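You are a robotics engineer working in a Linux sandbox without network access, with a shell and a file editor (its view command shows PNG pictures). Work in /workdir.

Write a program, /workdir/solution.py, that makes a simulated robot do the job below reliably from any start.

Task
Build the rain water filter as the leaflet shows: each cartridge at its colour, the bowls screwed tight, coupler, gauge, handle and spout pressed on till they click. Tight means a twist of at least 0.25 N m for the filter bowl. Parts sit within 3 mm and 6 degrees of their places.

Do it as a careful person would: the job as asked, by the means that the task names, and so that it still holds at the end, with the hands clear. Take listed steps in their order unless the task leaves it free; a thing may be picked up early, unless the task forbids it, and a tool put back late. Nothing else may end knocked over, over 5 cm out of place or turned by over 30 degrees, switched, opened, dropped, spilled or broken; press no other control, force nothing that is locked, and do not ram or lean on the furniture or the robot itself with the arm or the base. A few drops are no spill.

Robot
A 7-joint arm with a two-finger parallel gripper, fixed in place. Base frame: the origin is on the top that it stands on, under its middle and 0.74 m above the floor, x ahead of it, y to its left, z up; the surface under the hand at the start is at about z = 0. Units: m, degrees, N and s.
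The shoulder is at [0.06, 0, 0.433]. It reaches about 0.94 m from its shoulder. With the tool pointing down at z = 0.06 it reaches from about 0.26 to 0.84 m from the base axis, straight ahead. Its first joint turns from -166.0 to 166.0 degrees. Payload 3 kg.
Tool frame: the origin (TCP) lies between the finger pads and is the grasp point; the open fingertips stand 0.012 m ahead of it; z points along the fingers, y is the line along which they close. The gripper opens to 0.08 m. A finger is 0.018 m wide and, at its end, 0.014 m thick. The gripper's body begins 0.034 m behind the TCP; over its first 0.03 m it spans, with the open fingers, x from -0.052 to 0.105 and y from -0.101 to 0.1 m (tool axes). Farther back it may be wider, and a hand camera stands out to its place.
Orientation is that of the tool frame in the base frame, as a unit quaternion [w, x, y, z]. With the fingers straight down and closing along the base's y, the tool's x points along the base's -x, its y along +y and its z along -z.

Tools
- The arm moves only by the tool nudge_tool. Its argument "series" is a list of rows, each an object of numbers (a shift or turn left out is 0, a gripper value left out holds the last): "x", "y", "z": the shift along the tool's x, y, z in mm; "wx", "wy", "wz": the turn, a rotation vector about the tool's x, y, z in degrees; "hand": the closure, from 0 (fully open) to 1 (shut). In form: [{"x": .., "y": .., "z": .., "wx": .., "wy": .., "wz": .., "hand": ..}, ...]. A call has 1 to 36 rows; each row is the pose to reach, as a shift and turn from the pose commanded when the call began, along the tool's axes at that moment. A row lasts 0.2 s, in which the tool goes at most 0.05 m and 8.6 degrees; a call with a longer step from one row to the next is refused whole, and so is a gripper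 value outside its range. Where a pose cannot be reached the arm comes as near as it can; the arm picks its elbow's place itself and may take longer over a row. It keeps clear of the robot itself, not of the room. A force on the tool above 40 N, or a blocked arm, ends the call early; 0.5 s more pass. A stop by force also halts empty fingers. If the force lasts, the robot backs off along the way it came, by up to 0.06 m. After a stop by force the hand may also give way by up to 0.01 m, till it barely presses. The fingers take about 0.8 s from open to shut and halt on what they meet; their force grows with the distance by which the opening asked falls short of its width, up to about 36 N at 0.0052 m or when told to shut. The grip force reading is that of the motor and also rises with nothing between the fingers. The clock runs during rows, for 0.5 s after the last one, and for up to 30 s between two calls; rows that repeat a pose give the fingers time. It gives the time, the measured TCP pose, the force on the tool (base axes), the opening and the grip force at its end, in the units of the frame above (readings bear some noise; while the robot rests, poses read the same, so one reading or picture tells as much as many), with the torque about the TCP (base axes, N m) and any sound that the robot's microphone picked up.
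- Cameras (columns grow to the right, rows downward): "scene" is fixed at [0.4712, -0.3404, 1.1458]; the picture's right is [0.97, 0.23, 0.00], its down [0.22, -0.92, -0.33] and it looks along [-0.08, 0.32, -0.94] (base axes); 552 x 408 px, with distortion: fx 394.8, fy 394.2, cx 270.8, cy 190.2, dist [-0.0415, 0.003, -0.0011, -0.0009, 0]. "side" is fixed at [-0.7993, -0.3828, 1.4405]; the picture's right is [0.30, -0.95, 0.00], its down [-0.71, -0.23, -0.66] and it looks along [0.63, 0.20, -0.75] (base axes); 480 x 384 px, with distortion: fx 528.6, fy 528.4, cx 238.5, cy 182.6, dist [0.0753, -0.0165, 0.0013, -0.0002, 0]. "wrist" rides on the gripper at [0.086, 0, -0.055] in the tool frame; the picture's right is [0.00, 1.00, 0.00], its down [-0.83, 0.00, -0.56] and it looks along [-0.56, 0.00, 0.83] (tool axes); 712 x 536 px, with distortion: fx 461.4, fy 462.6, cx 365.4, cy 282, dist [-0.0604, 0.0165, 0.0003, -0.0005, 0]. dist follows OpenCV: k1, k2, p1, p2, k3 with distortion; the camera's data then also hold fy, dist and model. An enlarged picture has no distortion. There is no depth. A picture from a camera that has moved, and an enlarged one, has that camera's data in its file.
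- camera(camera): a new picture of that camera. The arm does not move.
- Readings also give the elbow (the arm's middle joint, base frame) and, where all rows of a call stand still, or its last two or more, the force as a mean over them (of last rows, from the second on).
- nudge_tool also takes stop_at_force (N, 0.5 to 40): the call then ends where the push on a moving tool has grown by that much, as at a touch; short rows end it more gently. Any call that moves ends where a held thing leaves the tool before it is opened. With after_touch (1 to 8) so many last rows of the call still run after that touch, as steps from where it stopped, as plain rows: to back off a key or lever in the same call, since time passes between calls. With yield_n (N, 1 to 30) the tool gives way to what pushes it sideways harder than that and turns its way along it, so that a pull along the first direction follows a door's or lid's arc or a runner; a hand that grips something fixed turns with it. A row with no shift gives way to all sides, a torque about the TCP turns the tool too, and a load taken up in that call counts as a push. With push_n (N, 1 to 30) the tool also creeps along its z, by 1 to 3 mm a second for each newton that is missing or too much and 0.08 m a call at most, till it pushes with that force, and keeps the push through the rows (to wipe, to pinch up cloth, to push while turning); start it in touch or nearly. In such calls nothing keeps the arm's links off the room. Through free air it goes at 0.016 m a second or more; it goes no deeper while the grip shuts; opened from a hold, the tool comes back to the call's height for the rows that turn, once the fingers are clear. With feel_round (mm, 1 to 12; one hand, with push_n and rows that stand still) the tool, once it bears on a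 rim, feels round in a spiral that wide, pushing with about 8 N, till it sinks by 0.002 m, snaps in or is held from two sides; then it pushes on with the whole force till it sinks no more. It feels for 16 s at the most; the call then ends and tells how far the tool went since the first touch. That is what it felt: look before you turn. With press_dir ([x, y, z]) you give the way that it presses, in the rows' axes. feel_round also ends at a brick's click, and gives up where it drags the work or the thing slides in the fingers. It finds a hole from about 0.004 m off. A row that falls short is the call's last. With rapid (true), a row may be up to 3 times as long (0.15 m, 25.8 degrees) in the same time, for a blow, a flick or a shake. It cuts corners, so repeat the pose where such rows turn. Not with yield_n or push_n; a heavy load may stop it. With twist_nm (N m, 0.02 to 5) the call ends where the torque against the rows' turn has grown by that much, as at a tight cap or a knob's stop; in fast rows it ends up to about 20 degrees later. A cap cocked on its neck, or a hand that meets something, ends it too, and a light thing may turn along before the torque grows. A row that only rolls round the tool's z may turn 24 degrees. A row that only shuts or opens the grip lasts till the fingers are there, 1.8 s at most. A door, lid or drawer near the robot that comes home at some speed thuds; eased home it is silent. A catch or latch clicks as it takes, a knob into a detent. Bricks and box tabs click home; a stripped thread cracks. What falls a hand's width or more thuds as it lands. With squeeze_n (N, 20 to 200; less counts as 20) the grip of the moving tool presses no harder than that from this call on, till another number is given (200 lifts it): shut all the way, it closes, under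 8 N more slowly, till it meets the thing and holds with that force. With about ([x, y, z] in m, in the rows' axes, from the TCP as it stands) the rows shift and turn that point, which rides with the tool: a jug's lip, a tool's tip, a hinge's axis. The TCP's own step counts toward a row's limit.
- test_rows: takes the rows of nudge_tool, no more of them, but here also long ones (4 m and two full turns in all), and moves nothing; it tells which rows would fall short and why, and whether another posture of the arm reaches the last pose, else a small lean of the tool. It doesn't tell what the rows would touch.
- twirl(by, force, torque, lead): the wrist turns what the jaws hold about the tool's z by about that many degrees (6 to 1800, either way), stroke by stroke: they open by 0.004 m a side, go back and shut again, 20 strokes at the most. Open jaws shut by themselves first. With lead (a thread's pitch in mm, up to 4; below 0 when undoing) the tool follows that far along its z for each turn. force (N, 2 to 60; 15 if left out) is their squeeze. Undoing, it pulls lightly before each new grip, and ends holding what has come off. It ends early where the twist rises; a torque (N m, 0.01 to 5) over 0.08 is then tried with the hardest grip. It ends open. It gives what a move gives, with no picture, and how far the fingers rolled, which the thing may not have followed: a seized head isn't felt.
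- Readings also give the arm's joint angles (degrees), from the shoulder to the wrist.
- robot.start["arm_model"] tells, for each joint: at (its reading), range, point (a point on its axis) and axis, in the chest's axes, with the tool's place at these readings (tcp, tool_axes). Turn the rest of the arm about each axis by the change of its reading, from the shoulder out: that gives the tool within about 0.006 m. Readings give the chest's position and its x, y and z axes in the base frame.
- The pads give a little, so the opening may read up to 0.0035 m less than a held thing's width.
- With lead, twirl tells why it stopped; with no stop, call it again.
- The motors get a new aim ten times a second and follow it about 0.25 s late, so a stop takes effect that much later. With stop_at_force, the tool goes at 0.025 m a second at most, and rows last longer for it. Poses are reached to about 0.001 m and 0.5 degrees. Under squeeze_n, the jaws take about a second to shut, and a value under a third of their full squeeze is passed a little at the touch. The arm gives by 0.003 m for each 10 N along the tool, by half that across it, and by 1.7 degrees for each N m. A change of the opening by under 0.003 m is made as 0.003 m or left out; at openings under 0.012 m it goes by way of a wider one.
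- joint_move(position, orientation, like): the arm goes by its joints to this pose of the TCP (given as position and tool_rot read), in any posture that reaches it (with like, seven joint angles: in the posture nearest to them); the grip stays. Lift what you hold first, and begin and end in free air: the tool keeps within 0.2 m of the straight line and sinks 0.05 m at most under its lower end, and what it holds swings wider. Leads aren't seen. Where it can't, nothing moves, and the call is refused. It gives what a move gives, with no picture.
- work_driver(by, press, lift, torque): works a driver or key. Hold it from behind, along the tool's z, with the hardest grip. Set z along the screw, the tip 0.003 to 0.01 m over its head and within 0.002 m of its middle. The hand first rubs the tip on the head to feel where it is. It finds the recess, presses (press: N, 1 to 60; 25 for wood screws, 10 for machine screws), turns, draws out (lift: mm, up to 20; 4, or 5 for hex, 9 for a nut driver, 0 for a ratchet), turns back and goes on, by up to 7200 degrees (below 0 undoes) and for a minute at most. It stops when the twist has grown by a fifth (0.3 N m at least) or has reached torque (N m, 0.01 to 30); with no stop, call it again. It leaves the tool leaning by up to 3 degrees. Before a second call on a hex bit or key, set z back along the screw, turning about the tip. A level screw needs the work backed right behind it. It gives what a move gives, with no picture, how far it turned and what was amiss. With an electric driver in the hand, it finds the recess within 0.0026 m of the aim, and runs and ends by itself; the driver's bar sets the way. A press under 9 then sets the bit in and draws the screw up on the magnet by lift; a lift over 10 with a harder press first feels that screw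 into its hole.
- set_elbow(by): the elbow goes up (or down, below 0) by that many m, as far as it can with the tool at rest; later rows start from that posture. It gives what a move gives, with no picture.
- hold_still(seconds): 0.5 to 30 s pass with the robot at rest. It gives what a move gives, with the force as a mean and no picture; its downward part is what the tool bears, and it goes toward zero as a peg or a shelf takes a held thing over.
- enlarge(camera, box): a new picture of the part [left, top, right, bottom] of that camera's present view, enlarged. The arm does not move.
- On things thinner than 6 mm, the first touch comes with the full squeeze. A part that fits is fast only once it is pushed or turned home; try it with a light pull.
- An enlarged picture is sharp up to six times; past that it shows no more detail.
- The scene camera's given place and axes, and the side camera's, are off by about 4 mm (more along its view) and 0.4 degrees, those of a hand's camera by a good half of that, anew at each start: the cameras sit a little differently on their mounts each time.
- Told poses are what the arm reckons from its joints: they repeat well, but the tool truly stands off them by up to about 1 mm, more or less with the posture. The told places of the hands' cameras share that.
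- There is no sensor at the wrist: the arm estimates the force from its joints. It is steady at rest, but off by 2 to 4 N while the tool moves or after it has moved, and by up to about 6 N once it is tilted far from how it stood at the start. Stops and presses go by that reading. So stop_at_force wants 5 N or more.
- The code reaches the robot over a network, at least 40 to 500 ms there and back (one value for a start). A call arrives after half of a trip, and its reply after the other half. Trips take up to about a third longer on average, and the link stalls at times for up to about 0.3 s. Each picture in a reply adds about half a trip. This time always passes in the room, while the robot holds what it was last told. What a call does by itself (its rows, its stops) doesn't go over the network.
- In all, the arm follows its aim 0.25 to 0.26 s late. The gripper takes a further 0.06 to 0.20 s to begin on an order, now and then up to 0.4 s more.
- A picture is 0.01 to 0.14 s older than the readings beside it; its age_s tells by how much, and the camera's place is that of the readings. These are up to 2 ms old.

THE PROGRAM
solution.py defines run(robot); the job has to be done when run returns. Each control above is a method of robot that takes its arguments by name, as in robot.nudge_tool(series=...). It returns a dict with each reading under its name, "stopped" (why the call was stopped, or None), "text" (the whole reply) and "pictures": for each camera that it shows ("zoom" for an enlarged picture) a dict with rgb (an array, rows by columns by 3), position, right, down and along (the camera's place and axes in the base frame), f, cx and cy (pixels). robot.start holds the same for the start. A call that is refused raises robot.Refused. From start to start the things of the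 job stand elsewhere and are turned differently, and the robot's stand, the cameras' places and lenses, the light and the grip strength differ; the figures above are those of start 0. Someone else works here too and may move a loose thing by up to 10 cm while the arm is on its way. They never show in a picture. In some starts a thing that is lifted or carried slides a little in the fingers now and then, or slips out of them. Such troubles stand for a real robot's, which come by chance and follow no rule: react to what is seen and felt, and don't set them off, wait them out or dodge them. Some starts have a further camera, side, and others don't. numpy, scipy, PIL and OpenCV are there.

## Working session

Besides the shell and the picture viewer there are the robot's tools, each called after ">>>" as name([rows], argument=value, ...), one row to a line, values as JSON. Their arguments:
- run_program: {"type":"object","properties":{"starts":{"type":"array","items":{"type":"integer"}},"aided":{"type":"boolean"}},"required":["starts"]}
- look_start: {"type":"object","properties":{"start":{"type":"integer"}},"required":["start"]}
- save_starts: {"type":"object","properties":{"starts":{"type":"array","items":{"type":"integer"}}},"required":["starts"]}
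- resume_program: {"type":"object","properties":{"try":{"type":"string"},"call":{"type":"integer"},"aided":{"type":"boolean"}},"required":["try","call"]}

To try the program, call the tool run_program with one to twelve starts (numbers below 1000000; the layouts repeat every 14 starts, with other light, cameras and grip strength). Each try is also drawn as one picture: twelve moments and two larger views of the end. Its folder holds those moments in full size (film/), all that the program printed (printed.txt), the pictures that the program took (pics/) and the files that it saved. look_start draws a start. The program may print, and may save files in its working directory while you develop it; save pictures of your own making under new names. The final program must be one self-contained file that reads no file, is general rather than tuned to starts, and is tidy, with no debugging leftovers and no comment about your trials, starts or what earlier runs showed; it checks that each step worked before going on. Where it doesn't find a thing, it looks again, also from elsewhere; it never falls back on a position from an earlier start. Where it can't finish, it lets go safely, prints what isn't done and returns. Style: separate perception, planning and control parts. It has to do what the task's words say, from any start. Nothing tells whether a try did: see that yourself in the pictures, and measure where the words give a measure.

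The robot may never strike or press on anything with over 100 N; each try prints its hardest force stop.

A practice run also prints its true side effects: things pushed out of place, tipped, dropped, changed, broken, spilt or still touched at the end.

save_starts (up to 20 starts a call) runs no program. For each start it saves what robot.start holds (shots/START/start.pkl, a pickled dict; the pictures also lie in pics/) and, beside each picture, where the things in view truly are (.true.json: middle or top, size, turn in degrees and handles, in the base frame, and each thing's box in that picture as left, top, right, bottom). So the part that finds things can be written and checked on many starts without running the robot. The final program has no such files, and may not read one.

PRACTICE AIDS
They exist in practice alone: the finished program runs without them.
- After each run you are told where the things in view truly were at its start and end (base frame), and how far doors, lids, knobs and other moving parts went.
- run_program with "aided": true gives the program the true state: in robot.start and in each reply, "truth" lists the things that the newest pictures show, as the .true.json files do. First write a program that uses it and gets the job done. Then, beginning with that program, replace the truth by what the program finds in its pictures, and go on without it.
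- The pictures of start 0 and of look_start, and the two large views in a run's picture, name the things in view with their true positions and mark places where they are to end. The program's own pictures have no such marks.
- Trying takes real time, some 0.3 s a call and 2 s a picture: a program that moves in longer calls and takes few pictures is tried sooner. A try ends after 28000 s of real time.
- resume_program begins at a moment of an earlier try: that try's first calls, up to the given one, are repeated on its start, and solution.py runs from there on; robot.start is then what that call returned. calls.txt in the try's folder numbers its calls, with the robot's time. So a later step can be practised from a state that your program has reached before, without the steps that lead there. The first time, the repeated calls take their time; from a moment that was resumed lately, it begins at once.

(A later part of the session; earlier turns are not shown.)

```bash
        """Puts the held part on the table."""
        station = self.planner().put_down(self.grasp)
        if station is None:
            raise Setback("there is no way to put it down")
        self.put_down(station)

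    def draw_out(self, part, seat):
        """Draws a small part that the hand cannot get at into the open; tells whether there was a way to."""
        capped = [self.built[under] for under, over in zip(LEAFLET[1], LEAFLET[2]) if over in self.built]
        rakes = [thing for thing in self.scene.of(CARTRIDGE) if thing not in capped]
        plan = self.planner(part).raking(self.goal_of(seat), rakes)
        if plan:
            rake, transfer = plan
            self.pick(rake, transfer.pick)
            self.built = {other: thing for other, thing in self.built.items() if thing is not rake}
            self.rake(part, transfer.place)
        return bool(plan)

    def clear_pockets(self):
        """Moves the small parts into the open that would be hard to get at by the time of their turn."""
        for seat in (LEAFLET[2][1], LEAFLET[4][0]):
            later = self.scene.with_things([Thing(other.kind, self.place_of(other), True) for step in LEAFLET for other in step
                                            if step[0].pose.p[2] > DECK and LEAFLET.index(step) < (2 if seat.kind is PLUG else 4)])
            for part in self.scene.of(seat.kind):
                if Planner(self.arm, later, part, self.shunned).next_transfer(self.goal_of(seat))[1] > 5.5:
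                    if self.held:
                        self.set_aside()
                    planner = self.planner(part)
                    transfer = planner.to_table(part.kind.rests[0], 4.0)
                    if transfer:
                        self.pick(part, transfer.pick)
                        self.put_down(transfer.place)
                    else:
                        self.draw_out(part, seat)

    def bring(self, seat):
        """Gets the part for a seat into the fingers, by way of the table if need be; returns the station at the seat."""
        goal = self.goal_of(seat)
        for _ in range(4):
            part = self.part_for(seat)
            if self.held:
                station = self.held is part and self.planner().reach([self.grasp], part.kind.alike(goal))
                if station and station.cost < 6 and self.setbacks[seat] % 3 < 2:
                    return station
                self.set_aside()
            transfer, _ = self.planner(part).next_transfer(goal)
            if transfer is None:
                if part.kind in (PLUG, STRAINER) and self.draw_out(part, seat):
                    raise Setback("it had to be drawn into the open first")
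                raise Setback("the hand cannot get at it")
            self.pick(part, transfer.pick)
            if np.linalg.norm(transfer.place.pose.p - goal.p) < 1e-6:
                return transfer.place
            self.put_down(transfer.place)
        raise Setback("it does not come upright")

    def height_at(self, seat, part):
        """How far above its seat a part is seen to sit; it is lost if it is not there."""
        views = [self.look()]
        for _ in range(2):
            height = self.scene.height_at(views, part, self.place_of(seat), seat.depth)
            if height is not None:
                return height
            views = [self.look_at(self.place_of(seat)(part.kind.shape.centre), 0.22, views) or views[0]]
        self.scene.lose(part, part.centre)
        raise Setback("it is not at its seat")

    def build(self, seat):
        station = self.bring(seat)
        part, place = self.held, self.place_of(seat)
        locate = self.locator(seat, self.goal_of(seat))
        if seat.kind is SEAL:
            self.hang_seal(station, locate)
            home = False
        else:
            home = self.insert(seat, station, locate)
        part.pose, part.fixed = place, True
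        height = self.height_at(seat, part)
        print(seat.name, "home", home, "height", height)
        if seat.kind is SEAL:
            station = self.planner(part).reach(SEAL_PRESSES, SEAL.alike(place))
            self.push_home(part, station, self.locator(seat, place), 22.0)
            print("pressed, height", self.height_at(seat, part))
        if seat.kind is BOWL:
            station = self.planner(part).screwing(place)
            print("turned", self.screw(station, self.locator(seat, place)), self.height_at(seat, part))
        self.built[seat] = part

    def open_seats(self):
        return [seat for step in LEAFLET for seat in step if seat not in self.built]

    def next_seat(self):
        """The seat to do now: in the leaflet's first open step, the bosses near the robot first."""
        step = next(step for step in LEAFLET if any(seat not in self.built for seat in step))
        seats = [seat for seat in step if seat not in self.built]
        if len(step) == len(BOSS_X):
            seats.sort(key=lambda seat: np.linalg.norm((self.place_of(seat).p - self.arm.shoulder)[:2]))
        return min(seats, key=lambda seat: self.setbacks[seat] // 5)

    def attempt(self, name, action, *arguments):
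        """Tries a step; after a setback the hand is back in free air."""
        try:
            action(*arguments)
            return True
        except Setback as setback:
            print(f"{name}: {setback}")
            self.retreat()
            return False

    def work(self):
        if not self.labels:
            self.survey()
            any(self.attempt("clearing", self.clear_pockets) for _ in range(4))
        while self.open_seats():
            seat = self.next_seat()
            if self.attempt(seat.name, self.build, seat):
                self.shunned.clear()
            else:
                self.setbacks[seat] += 1
                if self.setbacks[seat] >= self.TRIES:
                    break


def run(robot):
    job = Job(robot)
    job.work()
E
python - <<'E'
s=open('src/a_geometry.py').read()
s=s.replace("import functools\n","import collections\nimport contextlib\nimport copy\nimport functools\n")
open('src/a_geometry.py','w').write(s)
s=open('src/c_kit.py').read()
s=s.replace('''        return [pose @ twin for twin in self.twins]
''','''        return [pose @ twin for twin in self.twins]

    def nearest(self, pose, other):
        """The pose that is as good as a given one and turned the least from another."""
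        if self.reversible and pose.axis @ other.axis < 0:
            pose = pose @ Pose().turned(turn(X, 180), self.shape.centre)
        if len(self.twins) > 4:
            return Pose(pose.p, turn_onto(other.axis, pose.axis) @ other.R)
        return min(self.alike(pose), key=lambda twin: twin.gap_to(other)[1])
''')
s=s.replace("symmetry=24, stem=0.0):\n        self.name, self.shape, self.paint, self.stem = name, shape, paint, stem","symmetry=24, stem=0.0, reversible=False):\n        self.name, self.shape, self.paint, self.stem, self.reversible = name, shape, paint, stem, reversible")
s=s.replace("PLAIN, [(0, 0), (0, 90)])\nPLUG","PLAIN, [(0, 0), (0, 90)], reversible=True)\nPLUG")
s=s.replace("        self.kind, self.pose, self.fixed = kind, pose, fixed\n","        self.kind, self.pose, self.fixed = kind, pose, fixed\n        self.shade = 0.0  # how bright it is, which tells the cartridges apart\n")
open('src/c_kit.py','w').write(s)
s=open('src/h_plan.py').read()
s=s.replace('''        self.pitch = angle_between(pose.axis, -Z)

''','''        self.pitch = angle_between(pose.axis, -Z)

    def moved_to(self, pose):
        return Grasp(pose, self.width, self.cost, self.opening, self.slack)

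    def in_line_with(self, other, kind):
        """This grasp, in the frame of that twin of the part in which it is most like another."""
        return self.moved_to(kind.nearest(self.pose.inverse(), other.pose.inverse()).inverse())

''',1)
s=s.replace('''        return Station(grasp or self.grasp, pose, self.back, self.rise)
''','''        station = Station(grasp or self.grasp, pose, self.back, self.rise)
        station.posture = self.posture
        return station
''')
s=s.replace("def raking(self, seat):","def raking(self, seat, rakes):").replace('''        rakes = sorted((thing for thing in self.scene.of(CARTRIDGE) if not thing.fixed),
                       key=lambda thing: np.linalg.norm(thing.centre - start.p))
''','''        rakes = sorted(rakes, key=lambda thing: thing.fixed + np.linalg.norm(thing.centre - start.p))
''')
s=s.replace('''    def put_down(self, grasp):''','''    def to_table(self, rest, limit):
        """The cheapest transfer to a rest at a free spot, or None."""
        spots = self.free_spots(1)
        return self.transfer(self.part.pose, self.resting(rest, spots[0]), limit=limit) if spots else None

    def put_down(self, grasp):''')
s=s.replace('''    FREE_AIR = 0.15  # no loose thing is this high

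''','')
s=s.replace("self.FREE_AIR","self.free_air").replace("        self.random = scene.random\n","        self.random = scene.random\n        self.free_air = 0.15 if scene.of(SPOUT) else 0.2  # no thing in an unknown place is this high\n")
s=s.replace("SEAL_PRESSES = [Grasp(tips_at(0.0045 * Z, pitch), 0.052, opening=0.052,","SEAL_PRESSES = [Grasp(tips_at(0.0045 * Z, pitch), 0.052, opening=0.052,")
open('src/h_plan.py','w').write(s)

s=open('src/g_scene.py').read()
s=s.replace('''class Scene:''','''def fit_held(view, part, tool):
    """Where a part sits in the fingers: it may have slid along the pads, and turned about the line between them."""
    twist = 0.7 if part.kind.round else 2.5
    fits = []
    for slide, swing, tries in ((0.0015, 2.0, 500), (0.006, 10.0, 4000)):
        spread = doubt((slide, 0.0005, slide), (twist, swing, twist))
        fits.append(EdgeFitter([view], part.kind.shape, part.pose, spread, tool).run(tries))
        if fits[0].support > 0.55:
            break
    return fits[-1] if fits[-1].support > fits[0].support + 0.08 else fits[0]


class Scene:''')
s=s.replace("        self.random = np.random.default_rng(0)\n","        self.lost_at, self.random = [], np.random.default_rng(0)\n")
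s=s.replace('''    def covers(self, views, but=None):
        return [Cover(view, [thing for thing in self.things if thing is not but], self.table) for view in views]

    def screens(self, point, but=None):''','''    def lose(self, part, place):
        self.things.remove(part)
        self.lost_at.append(place)

    def with_things(self, more):
        scene = copy.copy(self)
        scene.things = self.things + more
        return scene

    def covers(self, views, but=()):
        return [Cover(view, [thing for thing in self.things if thing not in but], self.table) for view in views]

    def screens(self, point, but=()):''')
s=s.replace("self.things if thing is not but\n                and","self.things if thing not in but\n                and")
s=s.replace("known=None, keep=12):","known=(), keep=12):").replace("A known thing is one that is looked for anew.","Known things are those that are looked for anew.")
s=s.replace("([known.pose] if known else [])","[thing.pose for thing in known]").replace("def fit_resting(self, views, kind, pose, known=None,","def fit_resting(self, views, kind, pose, known=(),").replace("def overlaps(self, kind, pose, but=None):","def overlaps(self, kind, pose, but=()):")
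s=s.replace('''                        self.things.append(Thing(kind, fit.pose))

    def shade(''','''                        self.things.append(Thing(kind, fit.pose))
                        self.study(views, self.things[-1])

    def study(self, views, thing):
        """Notes what a part's shape does not tell: a cartridge's shade, and how the gauge's dial is turned."""
        if thing.kind is CARTRIDGE:
            thing.shade = self.shade(views, thing)
        if thing.kind is GAUGE:
            for view in sorted(views, key=lambda view: -view.pixel_size(thing.centre)):
                if self.shows(view, thing) and unit(view.pose.p - thing.centre) @ thing.pose.axis > 0.3:
                    thing.pose = dial_turned(view, thing.pose)

    def shows(self, view, thing):
        """Whether most of a thing would be in a view."""
        points = thing.pose(thing.kind.shape.points(thing.kind.shape.size / 4))
        return view.visible(points, self.screens(thing.centre, [thing])).mean() > 0.5

    def in_sight(self, camera, thing):
        """Whether a thing lies near the middle of the picture of a camera at a pose."""
        return angle_between(camera.axis, thing.centre - camera.p) < 24

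    def find_again(self, views, part, thorough):
        """The pose of a part near where it was, or None. A thorough look also tries its other rests."""
        kind, centre = part.kind, part.centre
        fit = self.fit_resting(views, kind, part.pose, [part])
        if thorough or fit.support < self.LIKELY:
            fits = [other for other in self.candidates(views, kind, lambda points, slack: np.linalg.norm(
                points - centre, axis=1) < 0.03 + slack, [part], 6) if not self.overlaps(kind, other.pose, [part])]
            if fits and fits[0].support > fit.support + 0.05:
                fit = fits[0]
        if fit.support < self.LIKELY:
            return None
        found = Thing(kind, kind.nearest(fit.pose, part.pose) if kind.round and kind is not GAUGE else fit.pose)
        if kind is GAUGE:
            found.pose = Pose(fit.pose.p, turn_onto(part.pose.axis, fit.pose.axis) @ part.pose.R)
            self.with_things([]).study(views, found)
        return found.pose

    def refresh(self, views):
        """Drops the loose parts that the views show to be gone, and adds those that they show anew."""
        for thing in [thing for thing in self.things if thing.kind in PARTS and not thing.fixed]:
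            showing = [view for view in views if self.shows(view, thing)]
            if showing and self.fit_resting(showing, thing.kind, thing.pose, [thing]).support < 0.3:
                self.things.remove(thing)
        self.find_parts(views)

    def calibrate(self, near, far):
        """The camera's mount, from near views of the furniture; all views and the furniture are set right with it."""
        mount, furniture = Pose(), [thing for thing in self.things if thing.kind in self.FURNITURE]
        for view in near + far:
            view.adjust(mount, view.cast)
        self.manifold.pose = EdgeFitter(near, *self.manifold.body, doubt((0.004, 0.004, 0), (0, 0, 0.7))).run().pose
        mount = fit_mount(near, [self.manifold], doubt(0.003, 0.4))
        for view in near + far:
            view.adjust(mount, view.cast)
        for thing in furniture:
            if thing is not self.manifold:
                thing.pose = EdgeFitter(near + far, *thing.body, doubt((0.004, 0.004, 0), (0, 0, 1.5))).run().pose
        self.manifold.fixed = True
        return mount

    def correction(self, views, thing, point, held=None):
        """The small move that takes a fixed thing, about a point, to where near views show it."""
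        spread = doubt((0.001, 0.001, 0.0005), 0.15 if thing.kind is MANIFOLD else (0.7, 0.7, 0))
        screens = [other.body for other in self.things if other not in (thing, held) and other.fixed and other.kind in PARTS]
        fit = EdgeFitter(views, *thing.body, spread, Pose(point), screens).run(400)
        return fit.pose @ thing.pose.inverse() if fit.support > 0.25 else Pose()

    def height_at(self, views, part, place, depth):
        """How far above its place views show a part to sit, or None if it is not there."""
        place = self.correction(views, self.manifold, place.p) @ place
        spread = doubt((0.0006, 0.0006, 0.002), (1.5, 1.5, 0 if part.kind.round else 3))
        fits = [(EdgeFitter(views, part.kind.shape, place.shifted(Z * height), spread,
                            screens=self.screens(place.p, [part])).run(300), height) for height in steps(0, depth, 0.006)]
        fit, _ = max(fits, key=lambda pair: pair[0].support - pair[1])
        return float((fit.pose(part.kind.shape.centre) - place(part.kind.shape.centre))[2]) if fit.support > self.LIKELY else None

    def shade(''')
open('src/g_scene.py','w').write(s)
s=open('src/e_fit.py').read()
s=s.replace("doubt((0.005, 0.005, 0.0003), (0, 0, 2))","doubt((0.005, 0.005, 0), (0, 0, 2))")
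open('src/e_fit.py','w').write(s)
E
cat > dev/tail.py <<'E'


# ---- development only ----
import pickle, io, time, traceback, base64, sys
np.set_printoptions(suppress=True, linewidth=200, precision=4)
_NAMED = {k.name: k for k in list(globals().values()) if isinstance(k, Kind)}
_NAMED.update({"seat " + s.name: s for step in LEAFLET for s in step})
_NAMED.update({k: v for k, v in list(globals().items()) if isinstance(v, type) and v.__module__ == Pose.__module__})
_IDS = {id(v): k for k, v in _NAMED.items()}
class _P(pickle.Pickler):
    def persistent_id(s, o): return _IDS.get(id(o))
class _U(pickle.Unpickler):
    def persistent_load(s, k): return _NAMED[k]
def _dumps(o):
    f = io.BytesIO(); _P(f).dump(o); return f.getvalue()
def _loads(b): return _U(io.BytesIO(b)).load()
class Spy:
    def __init__(s, robot, first=0): s.robot = robot; s.Refused = robot.Refused; s.n = first; s.start = robot.start; s.f = open('calls.pkl', 'wb'); s.t0 = time.time()
    def __getattr__(s, name):
        def f(**kw):
            s.n += 1
            try: r = getattr(s.robot, name)(**kw)
            except s.Refused as e:
                pickle.dump((s.n, name, kw, {'refused': str(e)}), s.f); _log('refused', name, str(e)[:80]); raise
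            q = dict(r)
            if name == 'enlarge':
                z = dict(r['pictures']['zoom']); z['rgb'] = cv2.imencode('.png', z['rgb'])[1].tobytes(); q['pictures'] = {'zoom': z}
            pickle.dump((s.n, name, kw, q), s.f); s.f.flush()
            if r.get('stopped') or r.get('heard'): _log(name, 'STOP', str(r.get('stopped'))[:70], r.get('heard'), 'F', r.get('ft_force'), 'p', r.get('position'))
            return r
        return f
_S = {}
def _log(*a):
    if 'spy' in _S: print('%4d %4.0f' % (_S['spy'].n, time.time() - _S['spy'].t0), *a, file=_S['log'], flush=True)
_print = print
def print(*a, **k):
    if 'file' not in k: _log('>>', *a)
    _print(*a, **k)
def _trace(owner, name, show):
    inner = owner[name] if isinstance(owner, dict) else getattr(owner, name)
    def f(*a, **k):
        r = inner(*a, **k)
        try: _log(name, show(r, *a, **k))
        except Exception as e: _log(name, 'show failed', e)
        return r
    owner.__setitem__(name, f) if isinstance(owner, dict) else setattr(owner, name, f)
def _d(a, b):
    d = a.inverse() @ b; return '%s %s' % ((d.p * 1000).round(1), rotation_vector(d.R).round(1))
def _st(s): return s and 'cost %.1f tilt %.0f w %.0f pitch %.0f p %s q %s' % (s.cost, angle_between(s.tool.axis, -Z), s.grasp.width * 1000, s.grasp.pitch, (s.tool.p * 1000).round(), s.posture.round())
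_trace(globals(), 'fit_held', lambda r, v, p, t: '%s %.2f d %s %s' % (p.kind.name, r.support, ((r.pose.p - p.pose.p) @ t.R * 1000).round(1), (rotation_vector(r.pose.R @ p.pose.R.T) @ t.R).round(1)))
_trace(Scene, 'correction', lambda r, s, v, t, p, h=None: '%s %s %s' % (t.kind.name, ((r(p) - p) * 1000).round(2), rotation_vector(r.R).round(2)))
_trace(Scene, 'find_again', lambda r, s, v, p, th: '%s %s' % (p.kind.name, r and '%s d %s tilt %.0f' % ((r.p * 1000).round(1), ((r.p - p.pose.p) * 1000).round(1), angle_between(r.axis, Z))))
_trace(Scene, 'calibrate', lambda r, s, *a: _d(Pose(), r) + ' manifold %s %.2f' % (s.manifold.pose.p, bearing(s.manifold.pose.R[:, 0])))
_trace(Scene, 'find_parts', lambda r, s, v: 'missing %s' % [k.name for k in s.missing()])
_trace(Scene, 'height_at', lambda r, s, v, p, *a: '%s %s' % (p.kind.name, r and round(r * 1000, 1)))
_trace(Worker, 'enter', lambda r, s, st: _st(st))
_trace(Hand, 'shut', lambda r, s, *a: 'gap %.1f force %s' % (s.gap * 1000, s.reading['grip_force']))
_trace(Hand, 'press', lambda r, s, free, limit, floor, *a: 'limit %s load %s over floor %.1f' % (limit, (s.force - free).round(1), (s.tool.p[2] - floor) * 1000))
_look = Worker.look
def _look2(s):
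    v = _look(s); pickle.dump((s.hand.robot.n, _dumps(_state(s))), _S['looks']); _S['looks'].flush(); return v
Worker.look = _look2
def _state(job): return {k: v for k, v in job.__dict__.items() if k != 'hand'}
_attempt = Job.attempt
def _attempt2(s, name, *a):
    _log('=====', name); open('state_%04d.pkl' % s.hand.robot.n, 'wb').write(_dumps(_state(s)))
    if UNTIL and name.startswith(UNTIL): raise SystemExit
    return _attempt(s, name, *a)
Job.attempt = _attempt2
_init = Job.__init__
def _init2(s, robot):
    if RESUME: s.__dict__.update(_loads(base64.b64decode(RESUME[1]))); s.hand = Hand(robot); s.hand.call('hold_still', seconds=0.5)
    else: _init(s, robot)
Job.__init__ = _init2
_run = run
def run(robot):
    _S.update(spy=Spy(robot, RESUME[0] if RESUME else 0), log=open('log.txt', 'w'), looks=open('looks.pkl', 'wb'))
    try: _run(_S['spy'])
    except SystemExit: pass
    except Exception: print(traceback.format_exc()[-900:])
    _log('end')
E
cat > dev/build.py <<'E'
"""build.py final | dev [until=NAME] [resume=runs/X/state_N.pkl] [extra=file]"""
import sys,glob,base64,re
o=dict(a.split('=',1) for a in sys.argv[2:]); s=''.join(open(f).read().rstrip('\n')+'\n\n\n' for f in sorted(glob.glob('/workdir/src/*.py'))).rstrip('\n')+'\n'
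if sys.argv[1]=='dev':
    r=(int(re.search(r'state_(\d+)',o['resume']).group(1)),base64.b64encode(open(o['resume'],'rb').read()).decode()) if 'resume' in o else None
    s+=open('/workdir/dev/tail.py').read()+'UNTIL=%r\nRESUME=%r\n'%(o.get('until'),r)+(open(o['extra']).read() if 'extra' in o else '')
open('/workdir/solution.py','w').write(s); compile(s,'s','exec')
E
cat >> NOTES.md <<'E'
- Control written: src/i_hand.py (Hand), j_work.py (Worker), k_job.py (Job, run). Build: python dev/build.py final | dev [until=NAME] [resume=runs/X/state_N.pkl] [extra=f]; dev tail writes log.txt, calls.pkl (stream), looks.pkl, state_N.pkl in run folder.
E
python dev/build.py dev until=cartridge && python -c "import solution" && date
```

```text
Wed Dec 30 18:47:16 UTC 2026
```

>>> run_program(starts=[10])

```text
start 10: the program ran to its end; ended at 369 s after 158 calls; force stops 1, the hardest at 44 N; side effects: none; picture: runs/023_start10/film.png
truly, at the start (base frame, m): bowl seal middle [0.572, -0.323, 0.018], turned -175.0 degrees; mesh cartridge middle [0.804, -0.217, 0.045], turned -153.0 degrees; cartridge plug middle [0.178, -0.409, 0.014], turned -122.0 degrees; bowl seal middle [0.477, -0.332, 0.018], turned -175.0 degrees; sediment cartridge middle [0.675, -0.319, 0.045], turned 11.0 degrees; cartridge plug middle [0.189, -0.175, 0.014], turned 118.0 degrees; bowl seal middle [0.383, -0.341, 0.018], turned -175.0 degrees; carbon cartridge middle [0.685, -0.086, 0.045], turned 172.0 degrees; cartridge plug middle [0.225, -0.301, 0.014], turned -7.0 degrees; inlet strainer middle [0.313, -0.349, 0.014], turned -127.0 degrees; filter bowl middle [0.879, -0.114, 0.029], turned -29.0 degrees; filter bowl middle [0.889, -0.3, 0.065], turned -161.0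 degrees; filter bowl middle [0.806, -0.347, 0.029], turned 119.0 degrees; hose coupler middle [0.128, -0.277, 0.062], turned -177.0 degrees; pressure gauge middle [0.063, -0.218, 0.028], turned -177.0 degrees; tap handle middle [0.001, -0.221, 0.041], turned -177.0 degrees
truly, at the end (base frame, m): bowl seal middle [0.566, -0.215, 0.042], turned -166.0 degrees; mesh cartridge middle [0.804, -0.217, 0.045], turned -153.0 degrees; cartridge plug middle [0.178, -0.409, 0.014], turned -122.0 degrees; bowl seal middle [0.471, -0.215, 0.054], turned 12.0 degrees; sediment cartridge middle [0.675, -0.319, 0.045], turned 11.0 degrees; cartridge plug middle [0.189, -0.175, 0.014], turned 118.0 degrees; bowl seal middle [0.376, -0.215, 0.042], turned -111.0 degrees; carbon cartridge middle [0.685, -0.086, 0.045], turned 172.0 degrees; cartridge plug middle [0.225, -0.301, 0.014], turned -7.0 degrees; inlet strainer middle [0.313, -0.349, 0.014], turned -127.0 degrees; filter bowl middle [0.879, -0.114, 0.029], turned -29.0 degrees; filter bowl middle [0.889, -0.3, 0.065], turned -161.0 degrees; filter bowl middle [0.806, -0.347, 0.029], turned 119.0 degrees; hose coupler middle [0.128, -0.277, 0.062], turned -177.0 degrees; pressure gauge middle [0.063, -0.218, 0.028], turned -177.0 degrees; tap handle middle [0.001, -0.221, 0.041], turned -177.0 degrees
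seal 3 home False height 0.01297651504333748
pressed, height -0.001349996243047033
seal 2 home False height 0.01288218113570002
pressed, height 0.010669326549308078
seal 1 home False height 0.012696436406116063
pressed, height 0.002174633974099581
```

```bash
cd /workdir && cut -c1-190 runs/023_start10/log.txt | cat; ls runs/023_start10 | head -20; du -sh runs/023_start10
```

```text
  32   49 calibrate [-0.3  0.6 -0. ] [-0.2  0.1 -0.1] manifold [ 0.4702 -0.2151 -0.    ] -0.04
  32   68 find_parts missing []
  32   68 ===== clearing
  32   69 ===== seal 3
  35   79 enter cost 0.1 tilt 0 w 5 pitch 0 p [ 408. -349.   28.] q [-44.  21.  -1. 138.   1.  21.  63.]
  36   80 find_again seal [ 382.9 -340.8   16. ] d [ 0.1 -0.1  0.1] tilt 0
  38   83 find_again seal [ 383.2 -341.1   16.1] d [ 0.4 -0.2  0.1] tilt 0
  41   89 shut gap 4.6 force 41.4
  46   97 enter cost 0.0 tilt 0 w 5 pitch 0 p [ 394. -196.   70.] q [-31.  11.   1. 157.  -0.  12.  15.]
  47   99 fit_held seal 0.71 d [-0.7  0.5  0.4] [-0.  -0.6 -0.1]
  47   99 correction manifold [0.32 0.09 0.  ] [ 0. -0.  0.]
  49  103 fit_held seal 0.75 d [ 0.3 -0.2  0.2] [0.1 0.1 0. ]
  49  103 correction manifold [ 0.29 -0.02 -0.01] [ 0.02 -0.    0.01]
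  51  109 nudge_tool STOP stopped in row 30: the force on the tool changed by as much as was ask None F [1.4, -2.3, 0.0] p [0.3945, -0.1962, 0.0708]
  54  113 correction manifold [ 0.21 -0.13  0.03] [-0.04  0.03 -0.01]
  54  113 height_at seal 13.0
  54  113 >> seal 3 home False height 0.01297651504333748
  57  115 enter cost 0.5 tilt 0 w 52 pitch 0 p [ 375. -215.   56.] q [-35.  10.   0. 158.  -0.  11.  71.]
  58  116 correction manifold [ 0.22 -0.23  0.07] [-0.04 -0.04  0.01]
  60  120 nudge_tool STOP stopped in row 13: the force on the tool changed by as much as was ask None F [2.2, -0.7, 0.5] p [0.3752, -0.215, 0.0703]
  66  127 nudge_tool STOP stopped in row 3: the force on the tool passed its limit at 44 N (the  None F [0.6, 0.1, 1.4] p [0.3763, -0.2156, 0.057]
  70  132 press limit 22.0 load [-4.   4.7 21.3] over floor 3.3
  75  139 correction manifold [ 0.16 -0.2  -0.01] [ 0.05 -0.07  0.02]
  75  139 height_at seal -1.3
  75  139 >> pressed, height -0.001349996243047033
  75  139 ===== seal 2
  80  143 enter cost 0.1 tilt 0 w 5 pitch 0 p [ 453. -343.   28.] q [-38.  24.  -3. 132.   3.  24.  23.]
  81  144 find_again seal [ 478.  -332.1   16.2] d [ 0.6 -0.3  0.3] tilt 0
  83  147 find_again seal [ 478.3 -332.1   16.1] d [ 0.3  0.  -0.1] tilt 0
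  86  152 shut gap 4.6 force 41.3
  91  163 enter cost 0.0 tilt 0 w 5 pitch 0 p [ 494. -202.   70.] q [ -25.   20.   -0.  141.    0.   20. -145.]
  92  164 fit_held seal 0.79 d [-0.  -0.1  0. ] [-0.  -0.5 -0. ]
  92  164 correction manifold [ 0.02 -0.08  0.14] [ 0.07 -0.05 -0.  ]
  94  169 fit_held seal 0.78 d [-0.3 -0.1  0.3] [ 0.  -0.1  0. ]
  94  169 correction manifold [ 0.03 -0.08  0.13] [ 0.11 -0.07 -0.01]
  99  179 correction manifold [-0.03  0.14  0.1 ] [ 0.06 -0.07 -0.01]
  99  179 height_at seal 12.9
  99  179 >> seal 2 home False height 0.01288218113570002
 103  183 enter cost 0.5 tilt 0 w 52 pitch 0 p [ 470. -215.   56.] q [-27.  18.  -1. 144.   1.  18.  47.]
 104  184 correction manifold [0.23 0.1  0.35] [-0.04  0.01  0.03]
 106  188 nudge_tool STOP stopped in row 13: the force on the tool changed by as much as was ask None F [3.2, -0.6, 2.9] p [0.4704, -0.2156, 0.0704]
 112  194 press limit 22.0 load [-4.   1.3 22. ] over floor 14.7
 117  201 correction manifold [0.24 0.06 0.37] [-0.02  0.    0.03]
 117  201 height_at seal 10.7
 117  201 >> pressed, height 0.010669326549308078
 117  201 ===== seal 1
 120  203 enter cost 0.2 tilt 0 w 5 pitch 0 p [ 550. -339.   28.] q [-34.  32.  -0. 116.   0.  31.  19.]
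 121  204 find_again seal [ 573.  -323.1   16.3] d [ 1.  -0.1  0.4] tilt 0
 123  207 find_again seal [ 573.1 -323.    16.1] d [ 0.1  0.1 -0.2] tilt 0
 126  211 shut gap 4.3 force 41.1
 130  218 enter cost 0.0 tilt 0 w 5 pitch 0 p [ 546. -234.   70.] q [-25.  26.  -0. 129.   0.  25.  19.]
 131  219 fit_held seal 0.77 d [-0.4 -0.   0. ] [-0.4  0.3  0. ]
 131  219 correction manifold [ 0.14 -0.06  0.38] [-0.03  0.12  0.01]
 133  223 fit_held seal 0.77 d [-0.2  0.5  0.5] [ 0.3 -0.   0. ]
 133  224 correction manifold [0.4  0.01 0.08] [ 0.04  0.02 -0.  ]
 135  229 nudge_tool STOP stopped in row 29: the force on the tool changed by as much as was ask None F [1.2, -0.9, 3.1] p [0.5457, -0.234, 0.0707]
 138  233 correction manifold [0.03 0.02 0.18] [-0.07  0.13  0.  ]
 138  233 height_at seal 12.7
 138  233 >> seal 1 home False height 0.012696436406116063
 141  236 enter cost 0.4 tilt 0 w 52 pitch 0 p [ 565. -215.   56.] q [ -23.   27.    0.  127.   -0.   26. -113.]
 142  237 correction manifold [-0.02  0.05  0.14] [0.07 0.05 0.04]
 144  240 nudge_tool STOP stopped in row 14: the force on the tool changed by as much as was ask None F [2.3, 1.3, 0.3] p [0.5652, -0.2156, 0.0705]
 153  253 press limit 22.0 load [-4.4  2.4 23. ] over floor 3.3
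 158  261 correction manifold [0.26 0.07 0.21] [0.02 0.06 0.04]
 158  261 height_at seal 2.2
 158  261 >> pressed, height 0.002174633974099581
 158  261 ===== cartridge 3
 158  261 end
calls.pkl
calls.txt
film
film.png
log.txt
looks.pkl
pics
printed.txt
solution.py
state_0032.pkl
state_0075.pkl
state_0117.pkl
state_0158.pkl
35M	runs/023_start10
```

```bash
cd /workdir && ls -la src dev && wc -l src/*
```

```text
dev:
total 140
drwxr-xr-x 2 agent agent 4096 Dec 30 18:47 .
drwxr-xr-x 8 agent agent 4096 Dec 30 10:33 ..
-rw-r--r-- 1 agent agent  635 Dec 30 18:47 build.py
-rw-r--r-- 1 agent agent 3489 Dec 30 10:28 bundle.py
-rw-r--r-- 1 agent agent  251 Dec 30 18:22 exp_head.py
-rw-r--r-- 1 agent agent 5038 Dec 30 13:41 exp_lib.py
-rw-r--r-- 1 agent agent 2198 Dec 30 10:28 explore_lib.py
-rw-r--r-- 1 agent agent  982 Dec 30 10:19 fk_test.py
-rw-r--r-- 1 agent agent 1367 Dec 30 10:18 kin0.py
-rw-r--r-- 1 agent agent 3953 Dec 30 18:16 lib.py
-rw-r--r-- 1 agent agent  626 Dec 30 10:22 lm.py
-rwxr-xr-x 1 agent agent  115 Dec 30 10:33 mk.sh
-rw-r--r-- 1 agent agent  596 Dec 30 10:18 mont.py
-rw-r--r-- 1 agent agent 2042 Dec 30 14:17 ortho.py
-rw-r--r-- 1 agent agent 3923 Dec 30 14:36 scene0.pkl
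-rw-r--r-- 1 agent agent 3923 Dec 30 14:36 scene1.pkl
-rw-r--r-- 1 agent agent 3923 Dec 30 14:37 scene10.pkl
-rw-r--r-- 1 agent agent 3923 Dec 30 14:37 scene11.pkl
-rw-r--r-- 1 agent agent 3923 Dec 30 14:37 scene12.pkl
-rw-r--r-- 1 agent agent 3923 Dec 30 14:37 scene2.pkl
-rw-r--r-- 1 agent agent 3599 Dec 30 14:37 scene3.pkl
-rw-r--r-- 1 agent agent 3923 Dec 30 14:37 scene4.pkl
-rw-r--r-- 1 agent agent 3923 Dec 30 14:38 scene5.pkl
-rw-r--r-- 1 agent agent 3923 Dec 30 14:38 scene6.pkl
-rw-r--r-- 1 agent agent 3923 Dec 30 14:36 scene7.pkl
-rw-r--r-- 1 agent agent 3923 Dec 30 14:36 scene8.pkl
-rw-r--r-- 1 agent agent 3923 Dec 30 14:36 scene9.pkl
-rw-r--r-- 1 agent agent  272 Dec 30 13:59 spy.py
-rw-r--r-- 1 agent agent  879 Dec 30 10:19 t1.py
-rw-r--r-- 1 agent agent  606 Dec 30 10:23 t2.py
-rw-r--r-- 1 agent agent 1508 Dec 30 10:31 t3.py
-rw-r--r-- 1 agent agent 1501 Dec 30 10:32 t4.py
-rw-r--r-- 1 agent agent 4711 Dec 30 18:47 tail.py

src:
total 152
drwxr-xr-x 2 agent agent  4096 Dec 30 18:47 .
drwxr-xr-x 8 agent agent  4096 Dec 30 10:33 ..
-rw-r--r-- 1 agent agent  8682 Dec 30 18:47 a_geometry.py
-rw-r--r-- 1 agent agent 10425 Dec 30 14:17 b_solids.py
-rw-r--r-- 1 agent agent 10446 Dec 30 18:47 c_kit.py
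-rw-r--r-- 1 agent agent  6154 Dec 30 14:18 d_view.py
-rw-r--r-- 1 agent agent  7547 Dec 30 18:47 e_fit.py
-rw-r--r-- 1 agent agent 10594 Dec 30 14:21 f_find.py
-rw-r--r-- 1 agent agent 12683 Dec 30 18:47 g_scene.py
-rw-r--r-- 1 agent agent 27731 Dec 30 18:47 h_plan.py
-rw-r--r-- 1 agent agent  5095 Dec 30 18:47 i_hand.py
-rw-r--r-- 1 agent agent 13256 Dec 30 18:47 j_work.py
-rw-r--r-- 1 agent agent 10222 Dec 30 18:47 k_job.py
   220 src/a_geometry.py
   224 src/b_solids.py
   186 src/c_kit.py
   114 src/d_view.py
   136 src/e_fit.py
   179 src/f_find.py
   226 src/g_scene.py
   476 src/h_plan.py
   121 src/i_hand.py
   267 src/j_work.py
   211 src/k_job.py
  2360 total
```

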